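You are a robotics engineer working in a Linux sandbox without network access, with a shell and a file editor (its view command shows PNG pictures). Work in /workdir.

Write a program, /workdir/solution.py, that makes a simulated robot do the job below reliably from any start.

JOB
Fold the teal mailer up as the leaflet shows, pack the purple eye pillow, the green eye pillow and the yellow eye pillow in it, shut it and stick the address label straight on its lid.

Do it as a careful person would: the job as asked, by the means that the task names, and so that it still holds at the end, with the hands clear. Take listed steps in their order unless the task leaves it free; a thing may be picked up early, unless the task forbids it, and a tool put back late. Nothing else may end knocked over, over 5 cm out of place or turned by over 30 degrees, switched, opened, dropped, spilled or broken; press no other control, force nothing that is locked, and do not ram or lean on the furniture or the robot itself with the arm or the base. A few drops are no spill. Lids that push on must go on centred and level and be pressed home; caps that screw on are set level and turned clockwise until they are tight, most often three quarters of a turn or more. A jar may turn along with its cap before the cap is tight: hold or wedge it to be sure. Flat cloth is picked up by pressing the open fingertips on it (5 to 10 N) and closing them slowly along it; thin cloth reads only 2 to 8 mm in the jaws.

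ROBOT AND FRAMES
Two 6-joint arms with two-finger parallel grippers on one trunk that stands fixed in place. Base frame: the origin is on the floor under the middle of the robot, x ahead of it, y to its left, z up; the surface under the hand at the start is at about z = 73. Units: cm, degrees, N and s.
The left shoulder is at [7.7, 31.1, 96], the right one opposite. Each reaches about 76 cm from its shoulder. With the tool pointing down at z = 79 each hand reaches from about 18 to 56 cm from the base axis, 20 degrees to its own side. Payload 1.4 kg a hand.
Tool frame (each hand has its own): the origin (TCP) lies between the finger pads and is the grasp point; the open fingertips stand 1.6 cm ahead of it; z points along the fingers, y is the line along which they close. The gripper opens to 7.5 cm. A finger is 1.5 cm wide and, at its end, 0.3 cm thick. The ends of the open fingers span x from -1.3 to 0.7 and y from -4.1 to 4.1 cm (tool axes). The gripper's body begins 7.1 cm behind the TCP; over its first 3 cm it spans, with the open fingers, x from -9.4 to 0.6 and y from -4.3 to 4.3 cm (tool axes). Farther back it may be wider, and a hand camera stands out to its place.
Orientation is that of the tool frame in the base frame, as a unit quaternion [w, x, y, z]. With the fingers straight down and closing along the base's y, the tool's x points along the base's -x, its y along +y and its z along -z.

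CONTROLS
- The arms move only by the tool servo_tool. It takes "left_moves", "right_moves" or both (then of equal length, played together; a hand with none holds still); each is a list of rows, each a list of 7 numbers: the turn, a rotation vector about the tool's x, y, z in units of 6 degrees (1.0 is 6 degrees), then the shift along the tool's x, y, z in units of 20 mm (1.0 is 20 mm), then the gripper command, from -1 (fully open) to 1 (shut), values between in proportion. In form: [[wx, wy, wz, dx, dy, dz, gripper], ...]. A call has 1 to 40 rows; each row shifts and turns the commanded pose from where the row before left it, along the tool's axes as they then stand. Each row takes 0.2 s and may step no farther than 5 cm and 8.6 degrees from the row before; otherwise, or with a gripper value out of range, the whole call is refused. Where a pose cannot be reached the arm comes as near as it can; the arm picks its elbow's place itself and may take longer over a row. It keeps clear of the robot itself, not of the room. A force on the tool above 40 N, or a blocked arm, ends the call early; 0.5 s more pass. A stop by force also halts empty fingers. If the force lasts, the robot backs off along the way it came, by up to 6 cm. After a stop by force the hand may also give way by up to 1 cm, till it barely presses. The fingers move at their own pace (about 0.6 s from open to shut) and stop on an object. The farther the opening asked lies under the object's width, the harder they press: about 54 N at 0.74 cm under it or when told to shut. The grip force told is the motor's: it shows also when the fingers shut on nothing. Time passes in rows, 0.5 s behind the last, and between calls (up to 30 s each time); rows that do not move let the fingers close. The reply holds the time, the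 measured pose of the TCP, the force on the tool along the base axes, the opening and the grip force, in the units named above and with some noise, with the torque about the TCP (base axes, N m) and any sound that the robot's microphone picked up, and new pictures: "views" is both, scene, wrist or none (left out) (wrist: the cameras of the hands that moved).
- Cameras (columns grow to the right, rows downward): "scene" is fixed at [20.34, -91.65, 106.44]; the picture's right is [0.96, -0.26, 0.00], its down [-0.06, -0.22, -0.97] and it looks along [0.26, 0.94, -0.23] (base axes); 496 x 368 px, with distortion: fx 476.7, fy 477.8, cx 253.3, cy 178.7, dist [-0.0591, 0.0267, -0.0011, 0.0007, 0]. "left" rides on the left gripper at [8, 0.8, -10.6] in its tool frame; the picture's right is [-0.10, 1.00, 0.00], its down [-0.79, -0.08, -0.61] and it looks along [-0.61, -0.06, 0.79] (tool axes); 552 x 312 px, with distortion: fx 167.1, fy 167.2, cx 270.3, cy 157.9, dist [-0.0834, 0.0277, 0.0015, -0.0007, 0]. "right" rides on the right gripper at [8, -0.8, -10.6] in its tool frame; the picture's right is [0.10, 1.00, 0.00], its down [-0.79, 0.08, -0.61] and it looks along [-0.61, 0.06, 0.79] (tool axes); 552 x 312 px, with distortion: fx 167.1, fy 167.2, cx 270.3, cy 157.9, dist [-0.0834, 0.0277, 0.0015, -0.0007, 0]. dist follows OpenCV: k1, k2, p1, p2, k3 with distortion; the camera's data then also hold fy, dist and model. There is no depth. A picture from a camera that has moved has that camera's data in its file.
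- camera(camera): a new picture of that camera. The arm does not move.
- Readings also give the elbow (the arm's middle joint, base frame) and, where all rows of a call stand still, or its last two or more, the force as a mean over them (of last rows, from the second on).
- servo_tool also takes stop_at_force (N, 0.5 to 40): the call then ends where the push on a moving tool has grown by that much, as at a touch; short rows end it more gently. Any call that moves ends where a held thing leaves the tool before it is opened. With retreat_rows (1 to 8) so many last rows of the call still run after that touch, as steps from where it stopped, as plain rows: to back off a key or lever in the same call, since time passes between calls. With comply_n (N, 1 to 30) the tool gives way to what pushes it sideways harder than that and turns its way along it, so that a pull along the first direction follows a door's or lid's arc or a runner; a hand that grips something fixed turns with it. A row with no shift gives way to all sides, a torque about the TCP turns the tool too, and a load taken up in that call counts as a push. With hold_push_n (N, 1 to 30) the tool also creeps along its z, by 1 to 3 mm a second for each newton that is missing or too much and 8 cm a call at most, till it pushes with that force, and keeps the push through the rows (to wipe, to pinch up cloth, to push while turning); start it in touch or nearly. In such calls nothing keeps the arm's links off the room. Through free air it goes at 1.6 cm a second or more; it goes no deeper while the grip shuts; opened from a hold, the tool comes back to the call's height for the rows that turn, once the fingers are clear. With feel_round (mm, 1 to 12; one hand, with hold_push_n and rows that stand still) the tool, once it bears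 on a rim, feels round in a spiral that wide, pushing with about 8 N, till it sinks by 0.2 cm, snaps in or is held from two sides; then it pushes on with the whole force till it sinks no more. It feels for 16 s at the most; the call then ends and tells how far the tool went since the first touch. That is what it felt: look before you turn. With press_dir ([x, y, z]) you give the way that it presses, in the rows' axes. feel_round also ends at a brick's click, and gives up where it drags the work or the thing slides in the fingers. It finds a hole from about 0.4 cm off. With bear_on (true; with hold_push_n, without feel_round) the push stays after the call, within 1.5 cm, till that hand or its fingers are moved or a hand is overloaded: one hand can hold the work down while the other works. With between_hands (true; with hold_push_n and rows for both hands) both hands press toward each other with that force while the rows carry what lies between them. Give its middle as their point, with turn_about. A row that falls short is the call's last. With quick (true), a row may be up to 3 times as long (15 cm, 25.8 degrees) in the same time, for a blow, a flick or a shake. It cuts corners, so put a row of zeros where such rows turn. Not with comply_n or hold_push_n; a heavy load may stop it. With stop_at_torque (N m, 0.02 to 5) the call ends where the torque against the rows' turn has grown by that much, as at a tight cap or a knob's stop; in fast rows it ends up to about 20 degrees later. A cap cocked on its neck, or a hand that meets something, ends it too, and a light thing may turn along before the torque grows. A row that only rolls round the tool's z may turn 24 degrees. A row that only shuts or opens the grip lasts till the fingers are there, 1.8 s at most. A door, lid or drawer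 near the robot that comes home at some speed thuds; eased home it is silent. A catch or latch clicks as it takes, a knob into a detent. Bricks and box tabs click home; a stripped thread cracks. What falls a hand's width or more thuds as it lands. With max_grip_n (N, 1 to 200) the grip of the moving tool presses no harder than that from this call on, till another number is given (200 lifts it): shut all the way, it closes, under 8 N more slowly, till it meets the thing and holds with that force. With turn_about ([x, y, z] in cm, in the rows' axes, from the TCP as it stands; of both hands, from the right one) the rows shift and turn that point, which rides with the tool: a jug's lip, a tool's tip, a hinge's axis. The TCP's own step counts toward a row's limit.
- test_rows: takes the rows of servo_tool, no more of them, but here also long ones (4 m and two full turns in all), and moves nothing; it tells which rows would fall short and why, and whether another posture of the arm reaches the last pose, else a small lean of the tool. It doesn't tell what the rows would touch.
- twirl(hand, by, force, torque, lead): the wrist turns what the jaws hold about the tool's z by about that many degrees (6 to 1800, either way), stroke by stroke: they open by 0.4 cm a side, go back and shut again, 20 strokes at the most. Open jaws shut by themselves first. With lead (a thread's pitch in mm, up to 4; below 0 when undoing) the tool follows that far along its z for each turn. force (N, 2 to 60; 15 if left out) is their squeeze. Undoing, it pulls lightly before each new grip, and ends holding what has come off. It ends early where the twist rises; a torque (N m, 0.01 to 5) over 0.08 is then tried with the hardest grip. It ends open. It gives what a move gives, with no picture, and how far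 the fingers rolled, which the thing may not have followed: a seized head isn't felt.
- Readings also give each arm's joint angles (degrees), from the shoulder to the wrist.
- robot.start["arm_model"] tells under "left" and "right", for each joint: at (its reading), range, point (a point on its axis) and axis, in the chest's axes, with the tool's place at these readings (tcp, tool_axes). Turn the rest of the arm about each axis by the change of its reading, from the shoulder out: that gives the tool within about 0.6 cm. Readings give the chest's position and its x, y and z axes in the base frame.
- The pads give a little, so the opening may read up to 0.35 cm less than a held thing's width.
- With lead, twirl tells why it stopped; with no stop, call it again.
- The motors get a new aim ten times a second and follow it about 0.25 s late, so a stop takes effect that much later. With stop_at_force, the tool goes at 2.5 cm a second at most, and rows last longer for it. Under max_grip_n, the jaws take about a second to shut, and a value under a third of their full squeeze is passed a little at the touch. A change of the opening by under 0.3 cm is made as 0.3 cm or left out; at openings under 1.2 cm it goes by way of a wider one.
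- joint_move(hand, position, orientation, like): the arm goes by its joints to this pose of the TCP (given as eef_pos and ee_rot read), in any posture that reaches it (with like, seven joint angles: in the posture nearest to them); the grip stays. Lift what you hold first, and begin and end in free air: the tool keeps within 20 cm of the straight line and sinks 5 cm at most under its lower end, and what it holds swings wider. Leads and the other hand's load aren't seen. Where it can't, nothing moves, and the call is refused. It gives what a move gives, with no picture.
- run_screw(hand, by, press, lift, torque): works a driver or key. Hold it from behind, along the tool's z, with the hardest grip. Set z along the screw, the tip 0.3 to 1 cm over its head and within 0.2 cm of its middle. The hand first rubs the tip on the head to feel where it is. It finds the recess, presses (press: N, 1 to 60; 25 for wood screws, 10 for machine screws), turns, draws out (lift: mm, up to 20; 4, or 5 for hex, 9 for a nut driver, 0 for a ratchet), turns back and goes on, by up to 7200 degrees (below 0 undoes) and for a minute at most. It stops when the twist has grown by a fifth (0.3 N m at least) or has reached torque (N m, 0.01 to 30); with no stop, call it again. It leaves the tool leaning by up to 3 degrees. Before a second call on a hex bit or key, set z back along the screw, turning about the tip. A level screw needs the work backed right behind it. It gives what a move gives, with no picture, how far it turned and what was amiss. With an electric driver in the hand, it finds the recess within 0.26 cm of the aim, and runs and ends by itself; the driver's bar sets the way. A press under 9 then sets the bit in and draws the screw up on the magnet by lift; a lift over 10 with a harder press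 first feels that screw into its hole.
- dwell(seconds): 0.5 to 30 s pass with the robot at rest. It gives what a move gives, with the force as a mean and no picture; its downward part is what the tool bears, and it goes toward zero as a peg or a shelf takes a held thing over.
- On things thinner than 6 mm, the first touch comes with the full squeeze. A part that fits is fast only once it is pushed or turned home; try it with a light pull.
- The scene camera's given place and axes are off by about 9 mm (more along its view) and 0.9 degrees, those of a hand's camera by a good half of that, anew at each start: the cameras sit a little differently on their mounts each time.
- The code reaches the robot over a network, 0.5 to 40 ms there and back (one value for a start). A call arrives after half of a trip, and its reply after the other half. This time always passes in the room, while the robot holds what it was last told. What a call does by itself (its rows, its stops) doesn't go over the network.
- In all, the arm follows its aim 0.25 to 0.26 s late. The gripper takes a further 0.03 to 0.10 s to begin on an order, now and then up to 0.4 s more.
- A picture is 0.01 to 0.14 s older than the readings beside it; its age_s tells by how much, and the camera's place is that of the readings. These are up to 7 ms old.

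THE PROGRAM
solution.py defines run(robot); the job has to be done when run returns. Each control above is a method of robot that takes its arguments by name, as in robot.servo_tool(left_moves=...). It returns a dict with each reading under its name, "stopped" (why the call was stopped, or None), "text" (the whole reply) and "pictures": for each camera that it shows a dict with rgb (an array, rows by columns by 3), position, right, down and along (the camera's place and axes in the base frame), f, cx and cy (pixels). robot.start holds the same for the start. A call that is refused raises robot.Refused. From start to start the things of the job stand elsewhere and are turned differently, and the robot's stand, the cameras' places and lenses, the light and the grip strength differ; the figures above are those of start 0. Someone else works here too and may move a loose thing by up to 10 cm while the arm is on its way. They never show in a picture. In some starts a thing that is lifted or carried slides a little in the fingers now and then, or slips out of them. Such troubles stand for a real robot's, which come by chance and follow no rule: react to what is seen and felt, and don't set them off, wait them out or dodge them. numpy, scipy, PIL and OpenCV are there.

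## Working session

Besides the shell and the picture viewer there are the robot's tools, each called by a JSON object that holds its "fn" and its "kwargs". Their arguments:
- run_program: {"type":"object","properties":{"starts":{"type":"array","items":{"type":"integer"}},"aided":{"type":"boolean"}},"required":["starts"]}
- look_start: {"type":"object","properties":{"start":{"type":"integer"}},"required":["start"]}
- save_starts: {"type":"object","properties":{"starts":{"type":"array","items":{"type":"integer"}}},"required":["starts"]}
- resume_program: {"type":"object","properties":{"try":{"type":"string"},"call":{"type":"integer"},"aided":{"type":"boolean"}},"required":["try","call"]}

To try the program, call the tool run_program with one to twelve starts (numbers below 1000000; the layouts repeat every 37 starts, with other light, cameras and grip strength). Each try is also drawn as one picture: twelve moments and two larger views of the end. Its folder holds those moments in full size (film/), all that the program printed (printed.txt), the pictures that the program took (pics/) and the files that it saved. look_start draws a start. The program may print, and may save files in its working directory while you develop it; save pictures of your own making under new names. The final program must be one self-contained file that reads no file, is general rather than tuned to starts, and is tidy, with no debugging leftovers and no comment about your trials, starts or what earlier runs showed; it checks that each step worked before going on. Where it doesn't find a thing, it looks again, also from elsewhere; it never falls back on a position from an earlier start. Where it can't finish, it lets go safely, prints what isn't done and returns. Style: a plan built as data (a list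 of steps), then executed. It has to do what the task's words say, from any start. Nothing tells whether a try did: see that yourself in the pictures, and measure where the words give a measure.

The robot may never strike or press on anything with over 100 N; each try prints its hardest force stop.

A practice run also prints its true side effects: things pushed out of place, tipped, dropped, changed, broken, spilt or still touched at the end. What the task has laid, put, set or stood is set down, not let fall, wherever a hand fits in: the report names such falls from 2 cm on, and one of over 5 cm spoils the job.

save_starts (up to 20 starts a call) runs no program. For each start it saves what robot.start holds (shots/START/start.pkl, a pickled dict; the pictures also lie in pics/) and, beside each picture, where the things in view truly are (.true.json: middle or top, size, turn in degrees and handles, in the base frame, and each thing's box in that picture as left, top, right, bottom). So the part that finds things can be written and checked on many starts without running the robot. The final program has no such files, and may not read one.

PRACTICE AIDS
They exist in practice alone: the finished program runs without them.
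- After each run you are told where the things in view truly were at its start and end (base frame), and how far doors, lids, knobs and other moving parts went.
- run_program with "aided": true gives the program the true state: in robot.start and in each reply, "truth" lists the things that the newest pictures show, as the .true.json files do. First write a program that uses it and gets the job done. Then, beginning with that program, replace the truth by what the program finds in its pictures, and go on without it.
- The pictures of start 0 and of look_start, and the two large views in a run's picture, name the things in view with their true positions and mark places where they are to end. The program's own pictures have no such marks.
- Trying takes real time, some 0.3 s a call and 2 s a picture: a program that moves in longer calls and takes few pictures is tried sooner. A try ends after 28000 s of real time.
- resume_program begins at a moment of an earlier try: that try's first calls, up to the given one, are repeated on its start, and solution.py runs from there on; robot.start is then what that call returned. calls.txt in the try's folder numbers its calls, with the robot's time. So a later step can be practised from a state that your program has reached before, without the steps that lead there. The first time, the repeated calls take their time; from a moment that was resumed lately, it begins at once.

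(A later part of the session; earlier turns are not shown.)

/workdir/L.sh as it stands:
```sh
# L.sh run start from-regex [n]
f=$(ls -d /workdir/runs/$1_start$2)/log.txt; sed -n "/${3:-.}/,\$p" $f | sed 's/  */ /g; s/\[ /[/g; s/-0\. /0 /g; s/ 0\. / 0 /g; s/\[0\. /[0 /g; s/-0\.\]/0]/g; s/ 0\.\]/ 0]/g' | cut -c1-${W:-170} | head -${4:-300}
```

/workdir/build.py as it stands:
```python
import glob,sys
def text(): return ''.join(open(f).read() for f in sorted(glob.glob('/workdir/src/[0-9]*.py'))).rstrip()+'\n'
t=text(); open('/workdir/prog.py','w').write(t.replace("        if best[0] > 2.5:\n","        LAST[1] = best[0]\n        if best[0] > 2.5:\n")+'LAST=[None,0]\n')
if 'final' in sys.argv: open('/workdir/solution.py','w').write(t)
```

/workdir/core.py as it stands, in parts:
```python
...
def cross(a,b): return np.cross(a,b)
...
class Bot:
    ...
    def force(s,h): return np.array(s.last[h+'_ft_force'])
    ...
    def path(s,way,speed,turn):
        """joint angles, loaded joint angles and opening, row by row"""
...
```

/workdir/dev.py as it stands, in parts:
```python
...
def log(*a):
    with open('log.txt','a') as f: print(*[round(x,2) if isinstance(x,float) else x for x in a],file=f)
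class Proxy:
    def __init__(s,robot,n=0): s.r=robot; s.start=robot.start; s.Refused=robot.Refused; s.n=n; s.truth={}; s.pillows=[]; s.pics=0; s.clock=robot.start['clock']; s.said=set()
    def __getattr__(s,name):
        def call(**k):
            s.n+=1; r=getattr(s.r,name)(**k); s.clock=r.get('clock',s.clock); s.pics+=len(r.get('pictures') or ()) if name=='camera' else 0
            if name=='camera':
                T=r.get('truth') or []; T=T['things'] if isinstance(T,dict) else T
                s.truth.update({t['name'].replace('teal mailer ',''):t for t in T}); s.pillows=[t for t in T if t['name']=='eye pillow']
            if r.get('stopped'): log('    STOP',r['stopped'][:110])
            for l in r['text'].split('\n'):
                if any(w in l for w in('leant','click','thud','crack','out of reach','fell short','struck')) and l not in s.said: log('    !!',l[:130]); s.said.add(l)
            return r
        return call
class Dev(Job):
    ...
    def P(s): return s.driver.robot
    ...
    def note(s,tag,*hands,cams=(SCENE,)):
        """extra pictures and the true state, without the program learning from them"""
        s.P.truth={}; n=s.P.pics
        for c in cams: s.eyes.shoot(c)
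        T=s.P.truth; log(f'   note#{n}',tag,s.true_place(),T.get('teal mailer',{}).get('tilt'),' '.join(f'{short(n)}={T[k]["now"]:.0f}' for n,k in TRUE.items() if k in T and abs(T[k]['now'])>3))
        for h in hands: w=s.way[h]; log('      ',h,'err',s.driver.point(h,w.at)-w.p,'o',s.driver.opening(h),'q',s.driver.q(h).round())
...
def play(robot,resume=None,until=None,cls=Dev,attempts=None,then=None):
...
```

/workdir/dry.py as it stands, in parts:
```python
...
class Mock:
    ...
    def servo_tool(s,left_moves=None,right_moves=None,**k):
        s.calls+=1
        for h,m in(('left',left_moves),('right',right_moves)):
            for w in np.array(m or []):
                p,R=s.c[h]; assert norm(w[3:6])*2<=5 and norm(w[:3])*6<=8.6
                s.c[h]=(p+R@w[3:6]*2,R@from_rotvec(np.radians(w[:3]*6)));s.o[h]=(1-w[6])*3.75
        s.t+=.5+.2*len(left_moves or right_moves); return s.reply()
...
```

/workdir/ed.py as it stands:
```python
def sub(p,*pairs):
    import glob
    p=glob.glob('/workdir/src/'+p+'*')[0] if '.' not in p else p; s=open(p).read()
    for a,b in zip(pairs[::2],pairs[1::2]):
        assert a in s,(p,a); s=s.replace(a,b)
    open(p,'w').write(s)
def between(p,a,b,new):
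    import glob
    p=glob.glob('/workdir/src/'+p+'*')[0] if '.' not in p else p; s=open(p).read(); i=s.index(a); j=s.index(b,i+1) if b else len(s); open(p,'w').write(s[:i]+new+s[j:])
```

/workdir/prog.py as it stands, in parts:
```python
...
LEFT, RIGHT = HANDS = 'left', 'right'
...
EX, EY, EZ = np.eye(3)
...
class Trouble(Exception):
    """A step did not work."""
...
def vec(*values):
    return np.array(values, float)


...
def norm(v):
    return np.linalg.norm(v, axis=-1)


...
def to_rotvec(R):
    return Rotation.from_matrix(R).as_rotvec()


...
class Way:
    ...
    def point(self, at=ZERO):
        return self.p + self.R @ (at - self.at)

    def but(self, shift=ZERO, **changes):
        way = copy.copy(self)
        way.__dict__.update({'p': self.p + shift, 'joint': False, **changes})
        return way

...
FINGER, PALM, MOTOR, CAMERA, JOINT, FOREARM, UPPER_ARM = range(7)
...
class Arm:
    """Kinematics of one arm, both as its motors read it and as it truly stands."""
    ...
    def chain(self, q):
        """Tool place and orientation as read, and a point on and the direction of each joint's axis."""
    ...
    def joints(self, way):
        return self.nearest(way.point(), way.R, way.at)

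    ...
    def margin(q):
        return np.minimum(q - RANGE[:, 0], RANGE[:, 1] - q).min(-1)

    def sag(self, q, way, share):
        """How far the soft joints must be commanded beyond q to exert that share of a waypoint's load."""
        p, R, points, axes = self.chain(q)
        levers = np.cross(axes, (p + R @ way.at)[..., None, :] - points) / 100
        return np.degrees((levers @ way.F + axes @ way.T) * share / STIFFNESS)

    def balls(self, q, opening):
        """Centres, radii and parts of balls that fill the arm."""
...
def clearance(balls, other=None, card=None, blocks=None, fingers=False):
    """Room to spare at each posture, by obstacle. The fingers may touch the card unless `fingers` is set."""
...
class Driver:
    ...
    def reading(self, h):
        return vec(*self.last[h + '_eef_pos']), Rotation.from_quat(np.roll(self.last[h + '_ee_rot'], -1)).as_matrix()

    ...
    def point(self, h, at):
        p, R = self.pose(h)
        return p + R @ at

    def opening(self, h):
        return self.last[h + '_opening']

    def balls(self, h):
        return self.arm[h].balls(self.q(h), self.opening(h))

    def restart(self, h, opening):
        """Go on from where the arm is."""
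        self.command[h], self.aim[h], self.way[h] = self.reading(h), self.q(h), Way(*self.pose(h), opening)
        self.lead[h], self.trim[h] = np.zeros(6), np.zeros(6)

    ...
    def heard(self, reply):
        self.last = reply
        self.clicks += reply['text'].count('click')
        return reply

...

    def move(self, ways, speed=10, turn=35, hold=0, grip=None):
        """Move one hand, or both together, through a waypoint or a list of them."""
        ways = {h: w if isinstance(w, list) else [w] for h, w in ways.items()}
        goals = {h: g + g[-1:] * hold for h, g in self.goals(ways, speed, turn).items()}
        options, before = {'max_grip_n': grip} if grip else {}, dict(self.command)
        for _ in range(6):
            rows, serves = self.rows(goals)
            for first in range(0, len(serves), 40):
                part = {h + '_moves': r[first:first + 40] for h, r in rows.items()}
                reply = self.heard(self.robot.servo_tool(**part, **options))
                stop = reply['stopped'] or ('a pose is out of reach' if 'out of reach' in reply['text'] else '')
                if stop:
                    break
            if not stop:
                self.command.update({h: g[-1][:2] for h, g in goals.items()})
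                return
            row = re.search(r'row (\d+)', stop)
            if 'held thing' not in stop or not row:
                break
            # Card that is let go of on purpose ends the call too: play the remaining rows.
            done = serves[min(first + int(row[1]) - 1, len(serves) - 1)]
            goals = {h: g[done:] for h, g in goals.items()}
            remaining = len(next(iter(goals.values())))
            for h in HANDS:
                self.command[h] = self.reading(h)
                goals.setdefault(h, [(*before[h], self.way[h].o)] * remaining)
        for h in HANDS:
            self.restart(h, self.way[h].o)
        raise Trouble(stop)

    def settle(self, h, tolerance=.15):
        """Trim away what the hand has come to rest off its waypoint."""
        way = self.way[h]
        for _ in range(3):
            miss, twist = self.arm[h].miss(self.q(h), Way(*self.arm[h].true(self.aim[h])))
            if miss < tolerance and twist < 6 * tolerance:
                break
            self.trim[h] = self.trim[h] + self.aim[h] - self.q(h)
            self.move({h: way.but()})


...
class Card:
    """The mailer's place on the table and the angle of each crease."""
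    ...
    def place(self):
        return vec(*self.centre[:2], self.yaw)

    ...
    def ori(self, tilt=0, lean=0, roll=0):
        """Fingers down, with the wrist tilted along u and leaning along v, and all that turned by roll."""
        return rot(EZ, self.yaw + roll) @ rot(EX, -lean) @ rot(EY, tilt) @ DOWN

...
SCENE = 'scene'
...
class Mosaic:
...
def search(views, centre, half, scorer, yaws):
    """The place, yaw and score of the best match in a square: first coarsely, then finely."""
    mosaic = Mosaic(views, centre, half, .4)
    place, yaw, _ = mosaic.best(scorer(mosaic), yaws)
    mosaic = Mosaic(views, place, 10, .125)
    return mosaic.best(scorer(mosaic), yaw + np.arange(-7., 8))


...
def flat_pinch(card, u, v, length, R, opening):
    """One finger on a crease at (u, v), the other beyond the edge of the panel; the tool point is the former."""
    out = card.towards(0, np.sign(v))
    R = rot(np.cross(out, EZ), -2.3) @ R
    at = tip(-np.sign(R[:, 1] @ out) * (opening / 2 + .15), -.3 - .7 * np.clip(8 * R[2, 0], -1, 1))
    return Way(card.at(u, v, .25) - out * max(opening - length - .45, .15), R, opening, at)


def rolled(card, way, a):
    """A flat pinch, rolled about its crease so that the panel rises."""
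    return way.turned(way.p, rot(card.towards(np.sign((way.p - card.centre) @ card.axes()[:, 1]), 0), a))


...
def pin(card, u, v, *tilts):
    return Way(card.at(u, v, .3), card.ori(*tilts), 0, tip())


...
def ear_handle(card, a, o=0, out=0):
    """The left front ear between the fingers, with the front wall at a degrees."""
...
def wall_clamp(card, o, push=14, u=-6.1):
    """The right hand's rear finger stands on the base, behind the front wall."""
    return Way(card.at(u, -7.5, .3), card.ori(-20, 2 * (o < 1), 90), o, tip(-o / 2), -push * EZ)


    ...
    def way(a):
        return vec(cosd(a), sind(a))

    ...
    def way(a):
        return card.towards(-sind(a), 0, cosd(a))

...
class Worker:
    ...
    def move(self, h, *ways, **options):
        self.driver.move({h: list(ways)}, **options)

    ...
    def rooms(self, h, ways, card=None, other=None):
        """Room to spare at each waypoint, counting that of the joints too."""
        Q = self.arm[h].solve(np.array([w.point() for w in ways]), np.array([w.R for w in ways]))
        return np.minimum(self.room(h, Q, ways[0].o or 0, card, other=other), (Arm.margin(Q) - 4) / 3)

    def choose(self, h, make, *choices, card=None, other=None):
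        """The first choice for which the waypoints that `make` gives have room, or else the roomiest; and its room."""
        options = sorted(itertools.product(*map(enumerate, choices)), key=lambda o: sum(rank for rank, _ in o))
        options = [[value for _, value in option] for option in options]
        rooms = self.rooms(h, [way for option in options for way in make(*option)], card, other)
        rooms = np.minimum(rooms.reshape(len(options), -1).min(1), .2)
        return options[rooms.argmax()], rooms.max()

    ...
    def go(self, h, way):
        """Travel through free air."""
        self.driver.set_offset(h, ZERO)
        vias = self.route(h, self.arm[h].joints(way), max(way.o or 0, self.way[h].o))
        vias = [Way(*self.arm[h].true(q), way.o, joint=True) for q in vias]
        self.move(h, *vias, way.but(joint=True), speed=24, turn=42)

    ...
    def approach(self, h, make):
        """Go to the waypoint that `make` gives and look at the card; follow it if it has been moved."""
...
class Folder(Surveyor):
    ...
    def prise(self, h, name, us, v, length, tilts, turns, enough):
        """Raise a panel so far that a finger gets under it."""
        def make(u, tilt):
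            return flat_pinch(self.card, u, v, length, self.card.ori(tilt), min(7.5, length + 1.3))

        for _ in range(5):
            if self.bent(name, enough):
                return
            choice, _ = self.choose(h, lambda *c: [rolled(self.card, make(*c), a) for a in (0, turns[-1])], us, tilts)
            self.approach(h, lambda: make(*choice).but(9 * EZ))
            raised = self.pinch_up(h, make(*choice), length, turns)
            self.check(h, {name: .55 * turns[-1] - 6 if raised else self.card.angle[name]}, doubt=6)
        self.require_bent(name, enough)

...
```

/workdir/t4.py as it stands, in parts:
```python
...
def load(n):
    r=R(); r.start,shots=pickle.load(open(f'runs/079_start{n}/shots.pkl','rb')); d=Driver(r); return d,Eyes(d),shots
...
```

View /workdir/v/a.png

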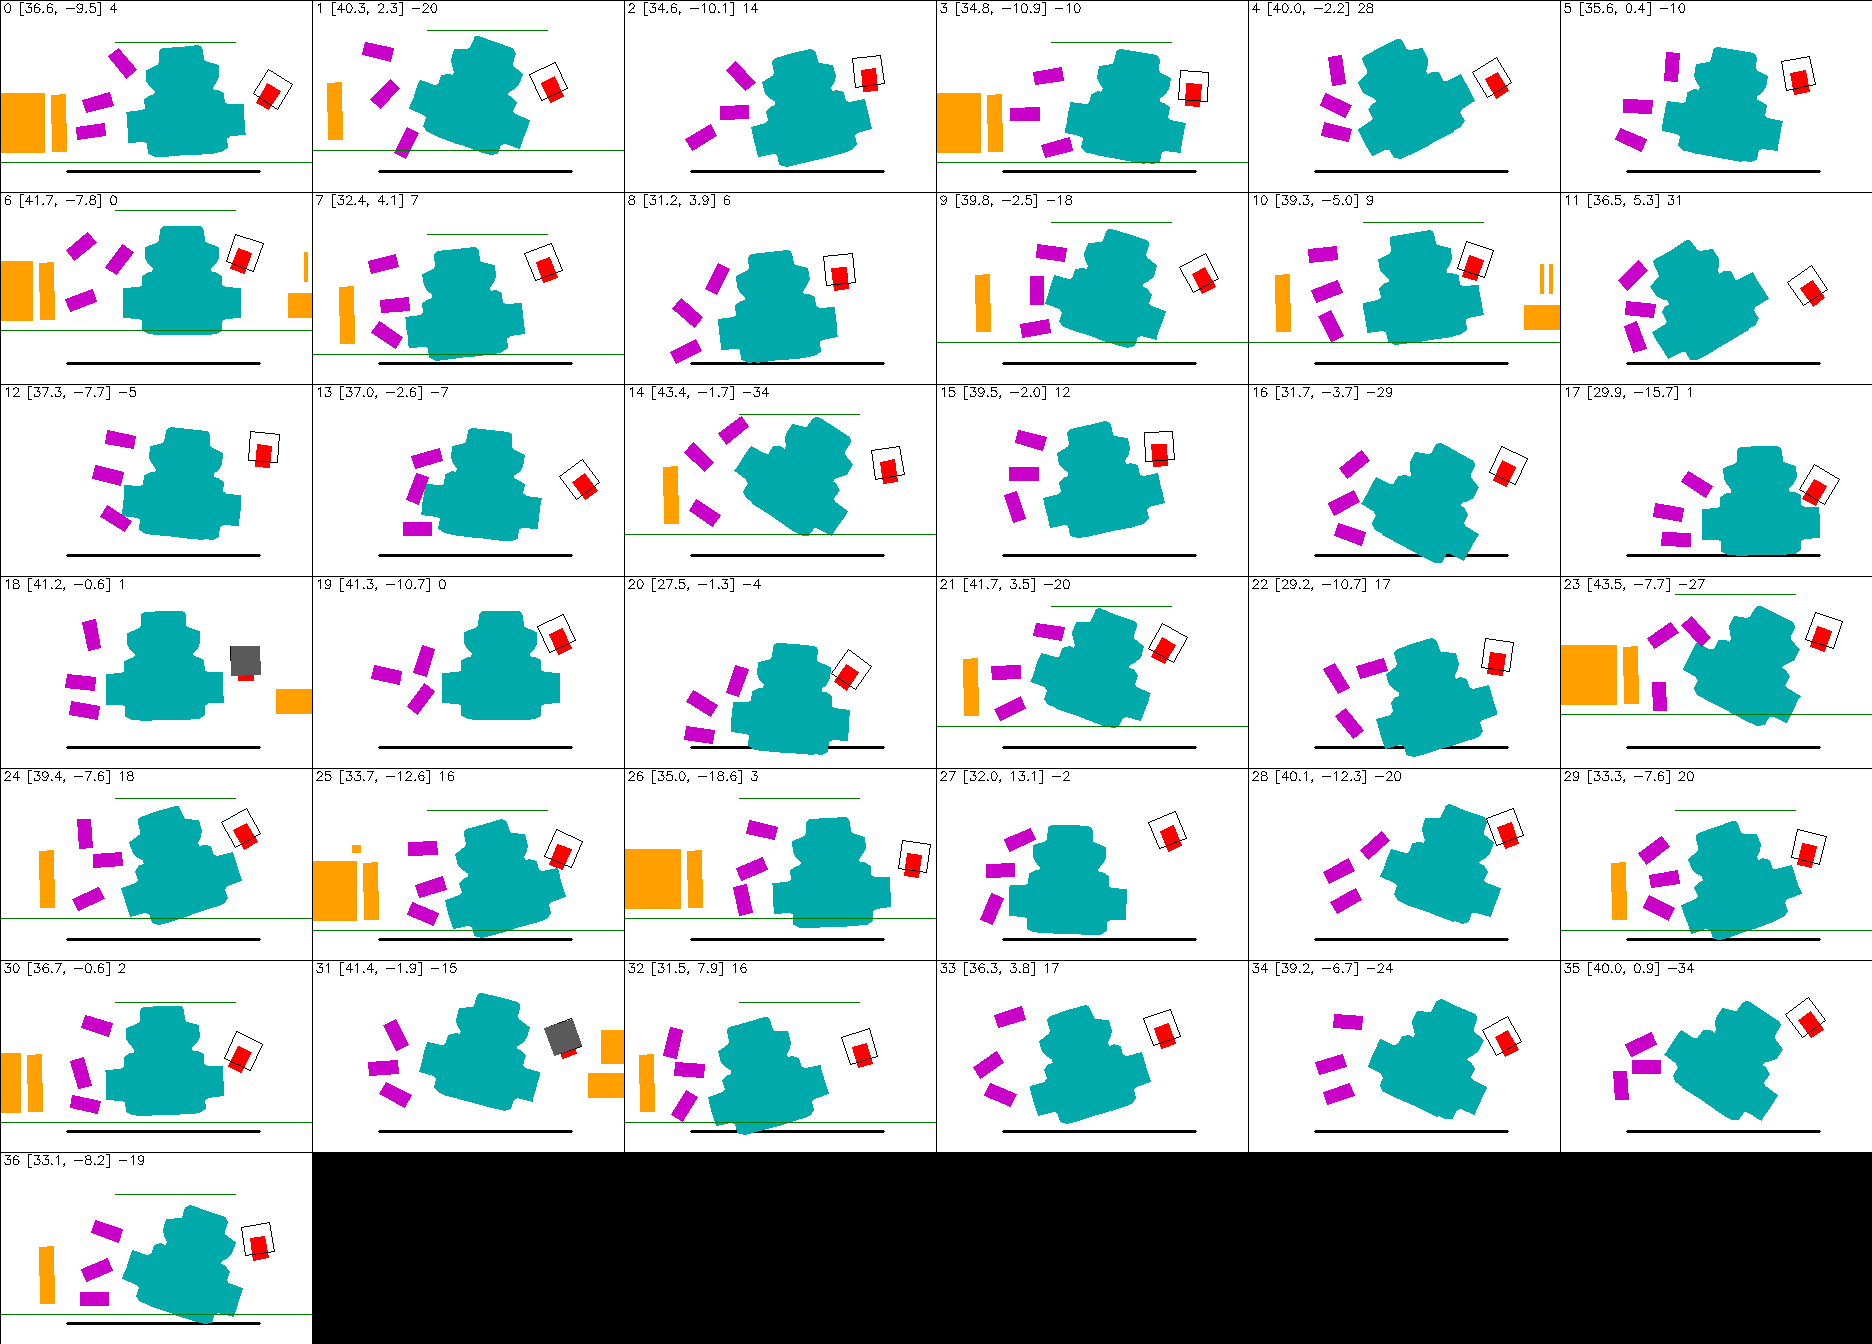

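```bash
cd /workdir; ls runs/080_start2/pics/*.png | wc -l; ls runs/080_start2/pics/*.png | tail -8; grep -n "def front" -A22 ops.py | cut -c1-300
```

```text
86
runs/080_start2/pics/250_scene.png
runs/080_start2/pics/253_right.png
runs/080_start2/pics/254_scene.png
runs/080_start2/pics/256_left.png
runs/080_start2/pics/257_scene.png
runs/080_start2/pics/259_scene.png
runs/080_start2/pics/260_left.png
runs/080_start2/pics/261_right.png
160:    def front(s):
161-        b=s.b; P=s.box.P; s.tag='front'
162-        s.prise('left',(-9.5,10.5),(0,1),6.02,s.ori(0),(40,),2); s.box.a['fearL']=13
163-        s.go(left=s.tab_at(0,2.2,5).but(d=7*EZ)); s.pin('right',0.5,-6,s.ori(-22,-25),F=24)
164-        b.move(left=[s.tab_at(0,2.2,5),s.tab_at(0,2.2)]); b.move(left=s.tab_at(0),hold=4,max_grip_n=15); s.see('tab',hands=HANDS)
165-        b.move(left=[s.tab_at(a) for a in range(10,71,10)],speed=5); b.wait(3); s.see('raised',hands=HANDS)
166-        b.move(left=[s.tab_at(35).but(F=O3)]); b.move(left=[s.tab_at(35,3),s.tab_at(35,3,5).but(d=1.5*EZ)],max_grip_n=200); s.see('let go')
167-        b.move(left=hover(b.way['left'],9),speed=14); s.box.a.update(front=33)
168-    def clamp(s,h,v):
169-        """stand on the base behind the front wall and shut: the wall comes upright between the fingers"""
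170-        b=s.b; k=SIDE[h]; s.tag='clamp'
171-        def at(o,F=14,u=-6.1): return W(s.box.P(u,k*v,.3),s.ori(-20,-k*2*(o<1),-k*90),o,tip(k*o/2),-F*EZ)
172-        w=at(7.5,0,-5.9); s.go(**{h:w.but(d=12*EZ)}); b.move(**{h:[w.but(d=4.5*EZ),w.but(d=1*EZ),w,w.but(F=-14*EZ)]},speed=14)
173-        b.move(**{h:[at(o) for o in np.linspace(6.8,1.9,8)]+[at(0,20,-6.65)]},hold=4,max_grip_n=200); s.accept(h); s.see('clamped',hands=[h],front=86)
174-    def ear_at(s,h,j,e,rest=0,r=4.3,z=3.3):
175-        k=SIDE[h]; n=('bear' if j>0 else 'fear')+N[h]; R,t=s.box.frames(**{n:e})[n]
176-        ori=s.ori(ramp(e,-20,8,10,0,60,-25,100,-35,150,-42),k*ramp(e,0,50,100,32,165,22),k*ramp(e,20,0,60,15)) if j>0 else s.ori(ramp(e,100,0,150,10),k*ramp(e,100,20,150,30),k*30)
177-        return W(t+R@A(j*(6.65+z),k*(10.5+r),ramp(e,-26,-1.7,0,-1.15,60,-.7)),ori,0,tip(),R[:,2]*crease(e,6,rest)/r,card={n:e})
178-    def ear(s,h,j):
179-        b=s.b; s.tag='ear'; n=('bear' if j>0 else 'fear')+N[h]; k=SIDE[h]; top=165 if j>0 else 152
180-        w=s.ear_at(h,j,-26).but(card=None,F=O3); far=w.but(d=s.box.D(0,k*4.5,1.5) if j>0 else 5*EZ); s.go(**{h:hover(far,7 if j>0 else 3)})
181-        b.move(**{h:[far,w]+[s.ear_at(h,j,e) for e in np.linspace(-10,top,13)]},speed=7); s.see('ear over',hands=[h])
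182-        s.lift(h,s.box.D(-j*1.5,0,7)); s.see('ear',**{n:88})
```

```bash
cd /workdir; ls runs/080_start2/pics/*.png | head -5; cat > crop.py <<'E'
"""crop.py RUN_startS scale cols idx... (idx as in log.txt: look#/note#)"""
import cv2,numpy as np,sys,glob
d='/workdir/runs/'+sys.argv[1].replace('_','_start') if 'start' not in sys.argv[1] else '/workdir/runs/'+sys.argv[1]
fs=sorted(glob.glob(d+'/pics/*.png'),key=lambda f:int(f.split('/')[-1].split('_')[0])); fs=[f for f in fs if not f.split('/')[-1].startswith('000')]; k=float(sys.argv[2]); cols=int(sys.argv[3]); T=[]
for n in sys.argv[4:]:
    f=fs[int(n)]; im=cv2.imread(f)
    if 'scene' in f: im=im[70:330,80:410]
    else: im=cv2.resize(im[:,78:474],(330,260),interpolation=cv2.INTER_AREA)
    im=cv2.resize(im,None,fx=k,fy=k,interpolation=cv2.INTER_CUBIC); cv2.putText(im,n+f.split('_')[-1][0],(5,18),0,.6,(0,255,255),2); T.append(im)
T+=[T[0]*0]*(-len(T)%cols); cv2.imwrite('/workdir/v/a.png',np.vstack([np.hstack(T[i:i+cols]) for i in range(0,len(T),cols)]))
E
python3 crop.py 080_2 1.3 3 68 69 70 71 72 80
```

```text
runs/080_start2/pics/000_left.png
runs/080_start2/pics/000_right.png
runs/080_start2/pics/000_scene.png
runs/080_start2/pics/003_scene.png
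runs/080_start2/pics/004_left.png
```

View /workdir/v/a.png

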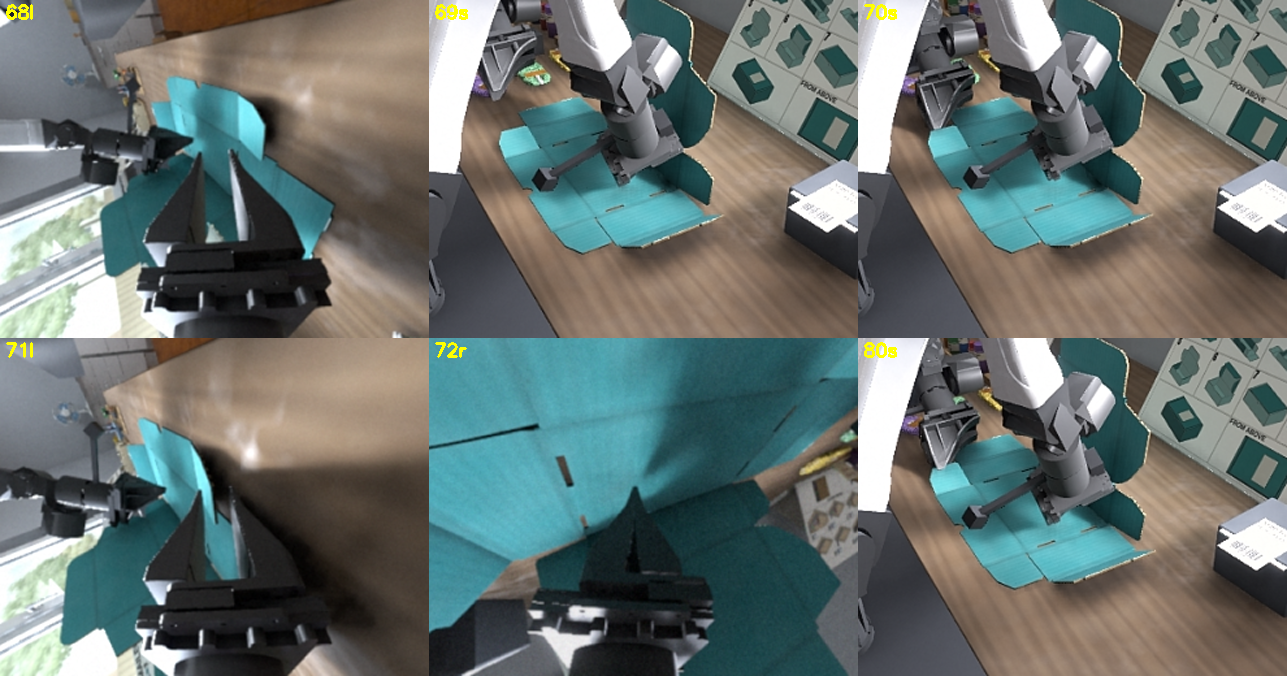

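```bash
cd /workdir; cat > t1.py <<'E'
from dev import *
for run,n in (('080_start27',53),('080_start5',62)):
    j=Dev.__new__(Dev); j.__dict__,w=pickle.load(open(f'runs/{run}/state{n:04d}.pkl','rb'))
    h=RIGHT
    def make(u, tilt): return flat_pinch(j.card, u, -17.9, 6.37, j.card.ori(tilt), 7.5)
    c,room=j.choose(h, lambda *c: [rolled(j.card, make(*c), a) for a in (0, 50)], (0,-3,3), (-15,0,-28,12))
    print(run,c,room,j.card.place())
    for a in (0,14,30,45,50):
        q=j.arm[h].joints(rolled(j.card,make(*c),a)); B=j.arm[h].balls(q,7.5); p,R,P,A=j.arm[h].chain(q)
        print(a,q.round(),{k:round(float(v),1) for k,v in clearance(B).items()},'elbow',P[2],'P4',P[3],'cam',B[0][B[2]==CAMERA][-1])
E
python3 t1.py; python3 crop.py 080_27 1.3 3 28 29 30; cat runs/080_start27/printed.txt | head -5
```

```text
080_start27 [3, -28] 0.2 [31.6 13.  -2. ]
0 [ 42.  28. 132.  -4. 107.  43.] {'table': 4.5, 'shelf': 0.6, 'shoulder': 14.2} elbow [ 16.5 -20.4 119.4] P4 [ 26.9 -10.9  98.4] cam [20.7 -8.8 80.5]
14 [ 48.  33. 119.  15. 118.  46.] {'table': 5.5, 'shelf': 0.7, 'shoulder': 16.0} elbow [ 16.9 -18.  118.2] P4 [28.2 -5.5 99.4] cam [20.8 -6.9 81.5]
30 [ 53.  43. 101.  38. 128.  51.] {'table': 6.0, 'shelf': 0.8, 'shoulder': 18.3} elbow [ 18.1 -14.1 115.3] P4 [29.7  1.2 98.9] cam [20.9 -4.5 82. ]
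45 [ 56.  57.  81.  63. 135.  58.] {'table': 4.9, 'shelf': 0.8, 'shoulder': 18.7} elbow [ 19.3 -10.  110.5] P4 [31.   7.5 96.6] cam [20.9 -2.2 81.9]
50 [ 57.  62.  73.  71. 137.  60.] {'table': 4.3, 'shelf': 0.9, 'shoulder': 17.6} elbow [ 19.7  -8.7 108.3] P4 [31.4  9.5 95.4] cam [21.  -1.5 81.7]
080_start5 [0, -15] 0.2 [ 35.6   0.6 -10.6]
0 [ 20.  21. 141.   3.  97.  28.] {'table': 7.3, 'shelf': 0.5, 'shoulder': 5.0} elbow [ 16.8 -26.  120.6] P4 [ 29.4 -21.3  99.3] cam [ 20.6 -19.3  83.3]
14 [ 28.  25. 131.  18. 110.  34.] {'table': 7.5, 'shelf': 1.0, 'shoulder': 7.2} elbow [ 17.5 -23.8 120. ] P4 [ 31.2 -16.4 100.1] cam [ 21.  -16.7  84.2]
30 [ 36.  34. 117.  36. 122.  42.] {'table': 6.7, 'shelf': 1.6, 'shoulder': 10.1} elbow [ 19.6 -20.2 117.9] P4 [ 33.6 -10.2  99.5] cam [ 21.6 -13.7  84.5]
45 [ 41.  46. 101.  56. 130.  52.] {'table': 5.3, 'shelf': 2.1, 'shoulder': 12.9} elbow [ 21.9 -16.2 114.3] P4 [35.7 -4.2 97. ] cam [ 22.1 -10.8  83.9]
50 [ 42.  51.  95.  63. 132.  55.] {'table': 4.7, 'shelf': 2.2, 'shoulder': 13.8} elbow [ 22.6 -14.9 112.7] P4 [36.4 -2.3 95.8] cam [22.3 -9.9 83.6]
gave up: lay the mailer straight
```

View /workdir/v/a.png

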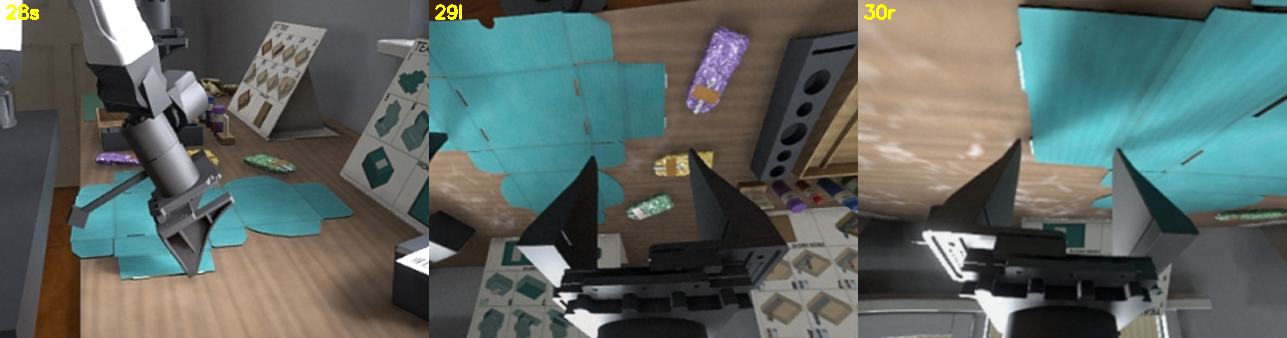

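```bash
cd /workdir; cat >> t1.py <<'E'
        print('     read cam',p+R@vec(8.5,-.8,-11.2))
E
python3 t1.py | grep read; grep -h -o "out of reach.*" runs/0[0-7]*/printed.txt runs/0[0-7]*/log.txt 2>/dev/null | cut -c1-420 | sort | uniq | head -5
cat > solution.py <<'E'
import sys; sys.path.insert(0,'/workdir')
from dev import *
def f(j):
    h=RIGHT; way=flat_pinch(j.card, 3, -17.9, 6.37, j.card.ori(-28), 7.5)
    j.go(h,way.but(9*EZ))
    for z in (2,2,5,9):
        try: j.move(h,way.but(z*EZ))
        except Trouble as e: log(j.driver.last['text'][:700])
        p,R=j.driver.reading(h); log(z,'cam read',p+R@vec(8.5,-.8,-11.2),'err',j.driver.point(h,way.at)-way.p-z*EZ)
def run(robot): play(robot,resume=('080_start27',53),then=f)
E
```

```text
     read cam [20.5 -8.3 80.6]
     read cam [20.6 -6.3 81.4]
     read cam [20.6 -4.  81.8]
     read cam [20.6 -1.7 81.6]
     read cam [20.6 -1.  81.4]
     read cam [ 20.5 -19.6  83.2]
     read cam [ 20.9 -17.   84.2]
     read cam [ 21.4 -14.   84.6]
     read cam [ 21.9 -11.1  84.2]
     read cam [ 22.  -10.2  83.9]
out of reach' in r['text']: raise RuntimeError('fell short')
out of reach, approached as far as the arm can: row 1 (row 1: joint 4 at its end (1 is at the shoulder); short by 1.6 cm and 0.0 degrees)']
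out of reach, approached as far as the arm can: row 1 (row 1: the arm would meet the other arm; short by 0.7 cm and 2.0 degrees)']
out of reach, approached as far as the arm can: row 1 (row 1: the arm would meet the other arm; short by 0.8 cm and 1.0 degrees)']
out of reach, approached as far as the arm can: row 1 (row 1: the arm would meet the other arm; short by 1.5 cm and 7.0 degrees)']
```

{"fn": "resume_program", "kwargs": {"try": "080_start27", "call": 53, "aided": true}}

```text
start 27: the program ran to its end; ended at 103 s after 5 calls; force stops 0; side effects: none; picture: runs/081_start27/film.png
truly, at the start (base frame, cm): teal mailer middle [32.0, 13.1, 73.1], turned -92.0 degrees; eye pillow middle [29.2, 44.8, 73.9], turned -113.0 degrees; teal mailer inside top [32.4, 13.1, 73.3], turned -92.0 degrees; eye pillow middle [58.1, 33.1, 73.9], turned -156.0 degrees; eye pillow middle [45.4, 41.1, 73.9], turned -178.0 degrees; address label middle [58.6, -29.9, 80.5], turned -68.0 degrees; teal mailer right outer wall middle [31.4, -1.0, 73.1], turned to 0.0 degrees (shut 90.0, open 0.0); teal mailer right wall top middle [31.3, -4.6, 73.1], turned to 0.0 degrees (shut 90.0, open 0.0); teal mailer left inner wall middle [32.8, 34.3, 73.1], turned to 0.0 degrees (shut 90.0, open 0.0); teal mailer right front ear middle [21.7, 0.0, 73.1], turned to -0.0 degrees (shut 90.0, open 0.0); teal mailer right inner wall middle [31.2, -8.1, 73.1], turned to 0.0 degrees (shut 90.0, open 0.0); teal mailer left wall top middle [32.7, 30.8, 73.1], turned to 0.0 degrees (shut 90.0, open 0.0); teal mailer left outer wall middle [32.5, 27.2, 73.1], turned to 0.0 degrees (shut 90.0, open 0.0); teal mailer left front ear middle [22.7, 27.0, 73.1], turned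 to -0.0 degrees (shut 90.0, open 0.0); teal mailer right back ear middle [41.2, -0.7, 73.1], turned to 0.0 degrees (shut 90.0, open 0.0); teal mailer front wall middle [22.1, 13.5, 73.1], turned to 0.0 degrees (shut 90.0, open 0.0)
truly, at the end (base frame, cm): teal mailer middle [32.0, 13.1, 73.1], turned -92.0 degrees; eye pillow middle [29.2, 44.8, 73.9], turned -113.0 degrees; teal mailer inside top [32.4, 13.1, 73.3], turned -92.0 degrees; eye pillow middle [58.1, 33.1, 73.9], turned -156.0 degrees; eye pillow middle [45.4, 41.1, 73.9], turned -178.0 degrees; address label middle [58.6, -29.9, 80.5], turned -68.0 degrees; teal mailer right inner wall middle [31.2, -8.1, 73.1], turned to 0.0 degrees (shut 90.0, open 0.0); teal mailer right wall top middle [31.3, -4.6, 73.1], turned to 0.0 degrees (shut 90.0, open 0.0); teal mailer right outer wall middle [31.4, -1.0, 73.1], turned to 0.0 degrees (shut 90.0, open 0.0); teal mailer right back ear middle [41.2, -0.7, 73.1], turned to 0.0 degrees (shut 90.0, open 0.0); teal mailer right front ear middle [21.7, 0.0, 73.1], turned to -0.0 degrees (shut 90.0, open 0.0); teal mailer left inner wall middle [32.8, 34.3, 73.1], turned to 0.0 degrees (shut 90.0, open 0.0); teal mailer left wall top middle [32.7, 30.8, 73.1], turned to 0.0 degrees (shut 90.0, open 0.0); teal mailer left outer wall middle [32.5, 27.2, 73.1], turned to 0.0 degrees (shut 90.0, open 0.0); teal mailer right lid wing middle [51.3, 0.2, 73.1], turned to 0.0 degrees (shut 90.0, open 0.0); teal mailer left front ear middle [22.7, 27.0, 73.1], turned to -0.0 degrees (shut 90.0, open 0.0)
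truly, parts that move: teal mailer right outer wall turns from 90 (shut) to 0 (open) degrees: 0 at the start, 0 to 0 on the way, 0 at the end; teal mailer right wall top turns from 90 (shut) to 0 (open) degrees: 0 at the start, 0 to 0 on the way, 0 at the end; teal mailer left inner wall turns from 90 (shut) to 0 (open) degrees: 0 at the start, 0 to 0 on the way, 0 at the end; teal mailer right front ear turns from 90 (shut) to 0 (open) degrees: -0 at the start, -0 to -0 on the way, -0 at the end; teal mailer right inner wall turns from 90 (shut) to 0 (open) degrees: 0 at the start, 0 to 0 on the way, 0 at the end; teal mailer left wall top turns from 90 (shut) to 0 (open) degrees: 0 at the start, 0 to 0 on the way, 0 at the end; teal mailer left outer wall turns from 90 (shut) to 0 (open) degrees: 0 at the start, 0 to 0 on the way, 0 at the end; teal mailer left front ear turns from 90 (shut) to 0 (open) degrees: -0 at the start, -0 to -0 on the way, -0 at the end
```

```bash
cd /workdir; cat runs/081_start27/log.txt | cut -c1-600
```

```text
2 cam read [20.4 -8.4 82.4] err [-0.2 -0.1 -0.1]
2 cam read [20.4 -8.4 82.4] err [-0.2 -0.1 -0.1]
5 cam read [20.5 -8.3 85.6] err [-0.  0.  0.]
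9 cam read [20.4 -8.4 89.6] err [-0.1  0.   0.1]
```

```bash
cd /workdir; cat > solution.py <<'E'
import sys; sys.path.insert(0,'/workdir')
from dev import *
def f(j):
    h=RIGHT; r=j.driver.robot.r; p0,R0=j.driver.reading(h)
    def test(poses):
        rows=[]; p,R=p0,R0
        for a,B in poses: rows.append(np.r_[np.degrees(to_rotvec(R.T@B))/6,(a-p)@R/2,-1].tolist()); p,R=a,B
        return r.test_rows(right_moves=rows)['text']
    first=True
    for tilt,lean,roll in ((-45,0,0),(-28,0,0),(-15,0,0),(0,0,0),(-28,40,0),(-15,45,0),(-15,-40,0),(-20,0,30)):
        R=Card(0,0,0).ori(tilt,lean,roll); out=[]
        for z in (78,80,82,84,86,88):
            lo,hi=14,24
            for _ in range(6):
                x=(lo+hi)/2; cam=R@vec(8.5,-.8,-11.2)
                t=test([(vec(26,-10,z)-cam,R),(vec(x,-10,z)-cam,R)])
                bad='body' in t
                if bad and first: log(t[:600]); first=False
                lo,hi=(x,hi) if bad else (lo,x)
            out.append(round(hi,1))
        log(tilt,lean,roll,out)
def run(robot): play(robot,resume=('080_start27',53),then=f)
E
```

```text
(no output)
```

{"fn": "resume_program", "kwargs": {"try": "080_start27", "call": 53}}

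```text
start 27: the program ran to its end; ended at 102 s after 288 calls; force stops 0; side effects: none; picture: runs/082_start27/film.png
truly, at the start (base frame, cm): teal mailer middle [32.0, 13.1, 73.1], turned -92.0 degrees; eye pillow middle [29.2, 44.8, 73.9], turned -113.0 degrees; teal mailer inside top [32.4, 13.1, 73.3], turned -92.0 degrees; eye pillow middle [58.1, 33.1, 73.9], turned -156.0 degrees; eye pillow middle [45.4, 41.1, 73.9], turned -178.0 degrees; address label middle [58.6, -29.9, 80.5], turned -68.0 degrees; teal mailer right outer wall middle [31.4, -1.0, 73.1], turned to 0.0 degrees (shut 90.0, open 0.0); teal mailer right wall top middle [31.3, -4.6, 73.1], turned to 0.0 degrees (shut 90.0, open 0.0); teal mailer left inner wall middle [32.8, 34.3, 73.1], turned to 0.0 degrees (shut 90.0, open 0.0); teal mailer right front ear middle [21.7, 0.0, 73.1], turned to -0.0 degrees (shut 90.0, open 0.0); teal mailer right inner wall middle [31.2, -8.1, 73.1], turned to 0.0 degrees (shut 90.0, open 0.0); teal mailer left wall top middle [32.7, 30.8, 73.1], turned to 0.0 degrees (shut 90.0, open 0.0); teal mailer left outer wall middle [32.5, 27.2, 73.1], turned to 0.0 degrees (shut 90.0, open 0.0); teal mailer left front ear middle [22.7, 27.0, 73.1], turned to -0.0 degrees (shut 90.0, open 0.0); teal mailer right back ear middle [41.2, -0.7, 73.1], turned to 0.0 degrees (shut 90.0, open 0.0); teal mailer front wall middle [22.1, 13.5, 73.1], turned to 0.0 degrees (shut 90.0, open 0.0)
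truly, at the end (base frame, cm): teal mailer middle [32.0, 13.1, 73.1], turned -92.0 degrees; eye pillow middle [29.2, 44.8, 73.9], turned -113.0 degrees; teal mailer inside top [32.4, 13.1, 73.3], turned -92.0 degrees; eye pillow middle [58.1, 33.1, 73.9], turned -156.0 degrees; eye pillow middle [45.4, 41.1, 73.9], turned -178.0 degrees; address label middle [58.6, -29.9, 80.5], turned -68.0 degrees; teal mailer left inner wall middle [32.8, 34.3, 73.1], turned to 0.0 degrees (shut 90.0, open 0.0); teal mailer left wall top middle [32.7, 30.8, 73.1], turned to 0.0 degrees (shut 90.0, open 0.0); teal mailer left outer wall middle [32.5, 27.2, 73.1], turned to 0.0 degrees (shut 90.0, open 0.0); teal mailer left front ear middle [22.7, 27.0, 73.1], turned to -0.0 degrees (shut 90.0, open 0.0); teal mailer left back ear middle [42.3, 26.2, 73.1], turned to 0.0 degrees (shut 90.0, open 0.0); tear bar middle [28.5, -53.0, 75.4], turned -90.0 degrees; guide rod middle [33.4, -53.0, 75.0], turned -90.0 degrees; bar holder middle [30.7, -53.0, 74.0], turned -90.0 degrees; cheek plate middle [46.7, -49.6, 76.4], turned -90.0 degrees; teal mailer front wall middle [22.1, 13.5, 73.1], turned to 0.0 degrees (shut 90.0, open 0.0)
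truly, parts that move: teal mailer right outer wall turns from 90 (shut) to 0 (open) degrees: 0 at the start, 0 to 0 on the way, 0 at the end; teal mailer right wall top turns from 90 (shut) to 0 (open) degrees: 0 at the start, 0 to 0 on the way, 0 at the end; teal mailer left inner wall turns from 90 (shut) to 0 (open) degrees: 0 at the start, 0 to 0 on the way, 0 at the end; teal mailer right front ear turns from 90 (shut) to 0 (open) degrees: -0 at the start, -0 to -0 on the way, -0 at the end; teal mailer right inner wall turns from 90 (shut) to 0 (open) degrees: 0 at the start, 0 to 0 on the way, 0 at the end; teal mailer left wall top turns from 90 (shut) to 0 (open) degrees: 0 at the start, 0 to 0 on the way, 0 at the end; teal mailer left outer wall turns from 90 (shut) to 0 (open) degrees: 0 at the start, 0 to 0 on the way, 0 at the end; teal mailer left front ear turns from 90 (shut) to 0 (open) degrees: -0 at the start, -0 to -0 on the way, -0 at the end
```

```bash
cd /workdir; cat runs/082_start27/log.txt | cut -c1-600
```

```text
right hand would fall short: row 2 (row 2: the arm would meet the robot's body; short by 1.7 cm and 0.0 degrees; no clear posture reaches the last pose from here; it does with the tool turned by [7.0, -11.0, 8.0] degrees about the base axes)
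-45 0 0 [17.9, 18.1, 18.1, 18.1, 18.1, 14.2]
-28 0 0 [17.4, 18.2, 18.2, 18.2, 17.8, 14.2]
-15 0 0 [17.3, 18.1, 18.1, 18.1, 17.1, 14.2]
0 0 0 [17.3, 17.9, 17.9, 17.9, 17.0, 14.2]
-28 40 0 [17.6, 18.2, 18.2, 18.2, 18.2, 14.2]
-15 45 0 [17.8, 18.1, 18.1, 18.1, 18.1, 14.2]
-15 -40 0 [17.6, 18.1, 18.1, 18.1, 17.8, 14.2]
-20 0 30 [17.6, 18.2, 18.2, 18.2, 17.6, 14.2]
```

```bash
cd /workdir; python3 - <<'E'
from ed import *
between('2_','    def move(self, ways','    def settle','''    def move(self, ways, speed=10, turn=35, hold=0, grip=None):
        """Move one hand, or both together, through a waypoint or a list of them."""
        ways = {h: w if isinstance(w, list) else [w] for h, w in ways.items()}
        goals = {h: g + g[-1:] * hold for h, g in self.goals(ways, speed, turn).items()}
        options, before, short = {'max_grip_n': grip} if grip else {}, dict(self.command), [0]
        for _ in range(6):
            rows, serves = self.rows(goals)
            for first in range(0, len(serves), 40):
                part = {h + '_moves': r[first:first + 40] for h, r in rows.items()}
                reply = self.heard(self.robot.servo_tool(**part, **options))
                short += map(float, re.findall(r'short by ([\\d.]+) cm', reply['text']))
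                if reply['stopped']:
                    break
            else:
                self.command.update({h: g[-1][:2] for h, g in goals.items()})
                if max(short) > 3:
                    raise Trouble('a pose is out of reach')
                return
            row = re.search(r'row (\\d+)', reply['stopped'])
            if 'held thing' not in reply['stopped'] or not row:
                break
            # Card that is let go of on purpose ends the call too: play the remaining rows.
            done = serves[min(first + int(row[1]) - 1, len(serves) - 1)]
            goals = {h: g[done:] for h, g in goals.items()}
            remaining = len(next(iter(goals.values())))
            for h in HANDS:
                self.command[h] = self.reading(h)
                goals.setdefault(h, [(*before[h], self.way[h].o)] * remaining)
        for h in HANDS:
            self.restart(h, self.way[h].o)
        raise Trouble(reply['stopped'])

''')
sub('7b','''        return np.minimum(self.room(h, Q, ways[0].o or 0, card, other=other), (Arm.margin(Q) - 4) / 3)
''','''        pressing = Q + [self.arm[h].sag(q, way, 1) for q, way in zip(Q, ways)]
        return np.min([self.room(h, Q, ways[0].o or 0, card, other=other), (Arm.margin(Q) - 4) / 3,
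                       clearance(self.arm[h].balls(pressing, 0))['shelf'] + 1.2], 0)
''')
sub('8b','''            return flat_pinch(self.card, u, v, length, self.card.ori(tilt), min(7.5, length + 1.3))
''','''            return flat_pinch(self.card, u, v, length, self.card.ori(tilt), min(7.5, length + 1.3))

        def pressed(*choice):
            return [rolled(self.card, make(*choice), a).but(F=-14 * EZ) for a in (0, turns[-1])]
''','''self.choose(h, lambda *c: [rolled(self.card, make(*c), a) for a in (0, turns[-1])], us, tilts)''','''self.choose(h, pressed, us, tilts)''')
sub('dev.py',"            if r.get('stopped'): log('    STOP',r['stopped'][:110])\n","""            if r.get('stopped'): log('    STOP',r['stopped'][:70],'of',len(k.get('left_moves') or k.get('right_moves') or ()))
            for h in HANDS:
                if name=='servo_tool' and h+'_moves' in k and norm(vec(*r[h+'_ft_force']))>s.loud: log(f'    force[{s.n}]',h,vec(*r[h+'_ft_force']).round())
""","class Proxy:\n","class Proxy:\n    loud=30\n")
E
python3 build.py; cat > t1.py <<'E'
from dev import *
for run,n in (('080_start33',232),('080_start30',0)):
    if not n: n=int([l for l in open(f'runs/{run}/log.txt') if 'clamp_front' in l][0][1:4])
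    j=Dev.__new__(Dev); j.__dict__,w=pickle.load(open(f'runs/{run}/state{n:04d}.pkl','rb')); print(j.card.place())
    for h,w in ((RIGHT,wall_clamp(j.card,7.5)),(RIGHT,wall_clamp(j.card,0,20,-6.65)),(RIGHT,pin(j.card,.5,-6,-22,-25).but(F=-24*EZ)),(LEFT,ear_handle(j.card,0,2.2,3))):
        q=j.arm[h].joints(w); p,R,P,A=j.arm[h].chain(q); J=np.c_[np.cross(A,p-P)/100,A]; G=np.linalg.inv(J)
        print(q.round(),j.arm[h].sag(q,w,1).round(),'N per Nm',norm(G[:3].T))
E
python3 t1.py
```

```text
[43.4  1.7  5.9]
[ 36.  34. 118.  18.  70. -56.] [0. 4. 2. 4. 1. 1.] N per Nm [2.9 3.9 4.9 4.3 0.5 3. ]
[ 34.  37. 112.  20.  71. -58.] [ 0.  5.  3.  3.  3. -0.] N per Nm [2.7 3.8 5.1 4.2 0.5 2.8]
[ 26.  42. 111.  -3.  73.  31.] [ 0.  7.  4. 12.  9. -3.] N per Nm [2.5 3.8 5.2 4.1 1.2 2.3]
[ -6.  46. 129.  10.  29.   1.] [0. 0. 0. 0. 0. 0.] N per Nm [3.5 4.3 5.1 8.8 0.3 7.2]
[40.   0.9 -4.5]
[ 44.  30. 126.   8.  78. -43.] [ 0.  4.  2.  5. -1.  1.] N per Nm [3.1 4.1 4.7 4.3 0.8 3. ]
[ 41.  32. 121.  10.  78. -46.] [0. 5. 3. 5. 1. 0.] N per Nm [2.9 4.  4.8 4.2 0.8 2.8]
[ 31.  37. 123. -13.  85.  39.] [ 0.  7.  4. 15.  5. -2.] N per Nm [2.8 4.  4.8 4.2 1.5 2.3]
[ -6.  49. 121.  26.  33. -18.] [0. 0. 0. 0. 0. 0.] N per Nm [3.3 4.1 5.1 7.1 0.9 5.9]
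```

```bash
cd /workdir; cat > solution.py <<'E'
import sys; sys.path.insert(0,'/workdir')
from dev import *
def f(j):
    def rep(t,h=RIGHT): w=j.way[h]; log(t,'F',vec(*j.driver.last[h+'_ft_force']).round(),'T',vec(*j.driver.last[h+'_torque']),'err',j.driver.point(h,w.at)-w.p,'o',j.driver.opening(h))
    j.approach(RIGHT, lambda: wall_clamp(j.card, 7.5, 0, -5.9).but(11 * EZ)); rep('air')
    way = wall_clamp(j.card, 7.5, 0, -5.9)
    j.move(RIGHT, way.but(4.5 * EZ), way.but(EZ), speed=14); rep('1cm'); j.move(RIGHT,way); rep('0'); j.move(RIGHT,way.but(F=-9 * EZ)); rep('F9')
    for o in np.linspace(6.8, 1.9, 8):
        j.move(RIGHT,wall_clamp(j.card,o,9),grip=200); rep(round(o,1)); j.note('')
    j.move(RIGHT,wall_clamp(j.card, 0, 14, -6.65), hold=4); rep('shut'); j.note('',cams=(SCENE,RIGHT))
def run(robot): play(robot,resume=('080_start33',232),then=f)
E
```

```text
(no output)
```

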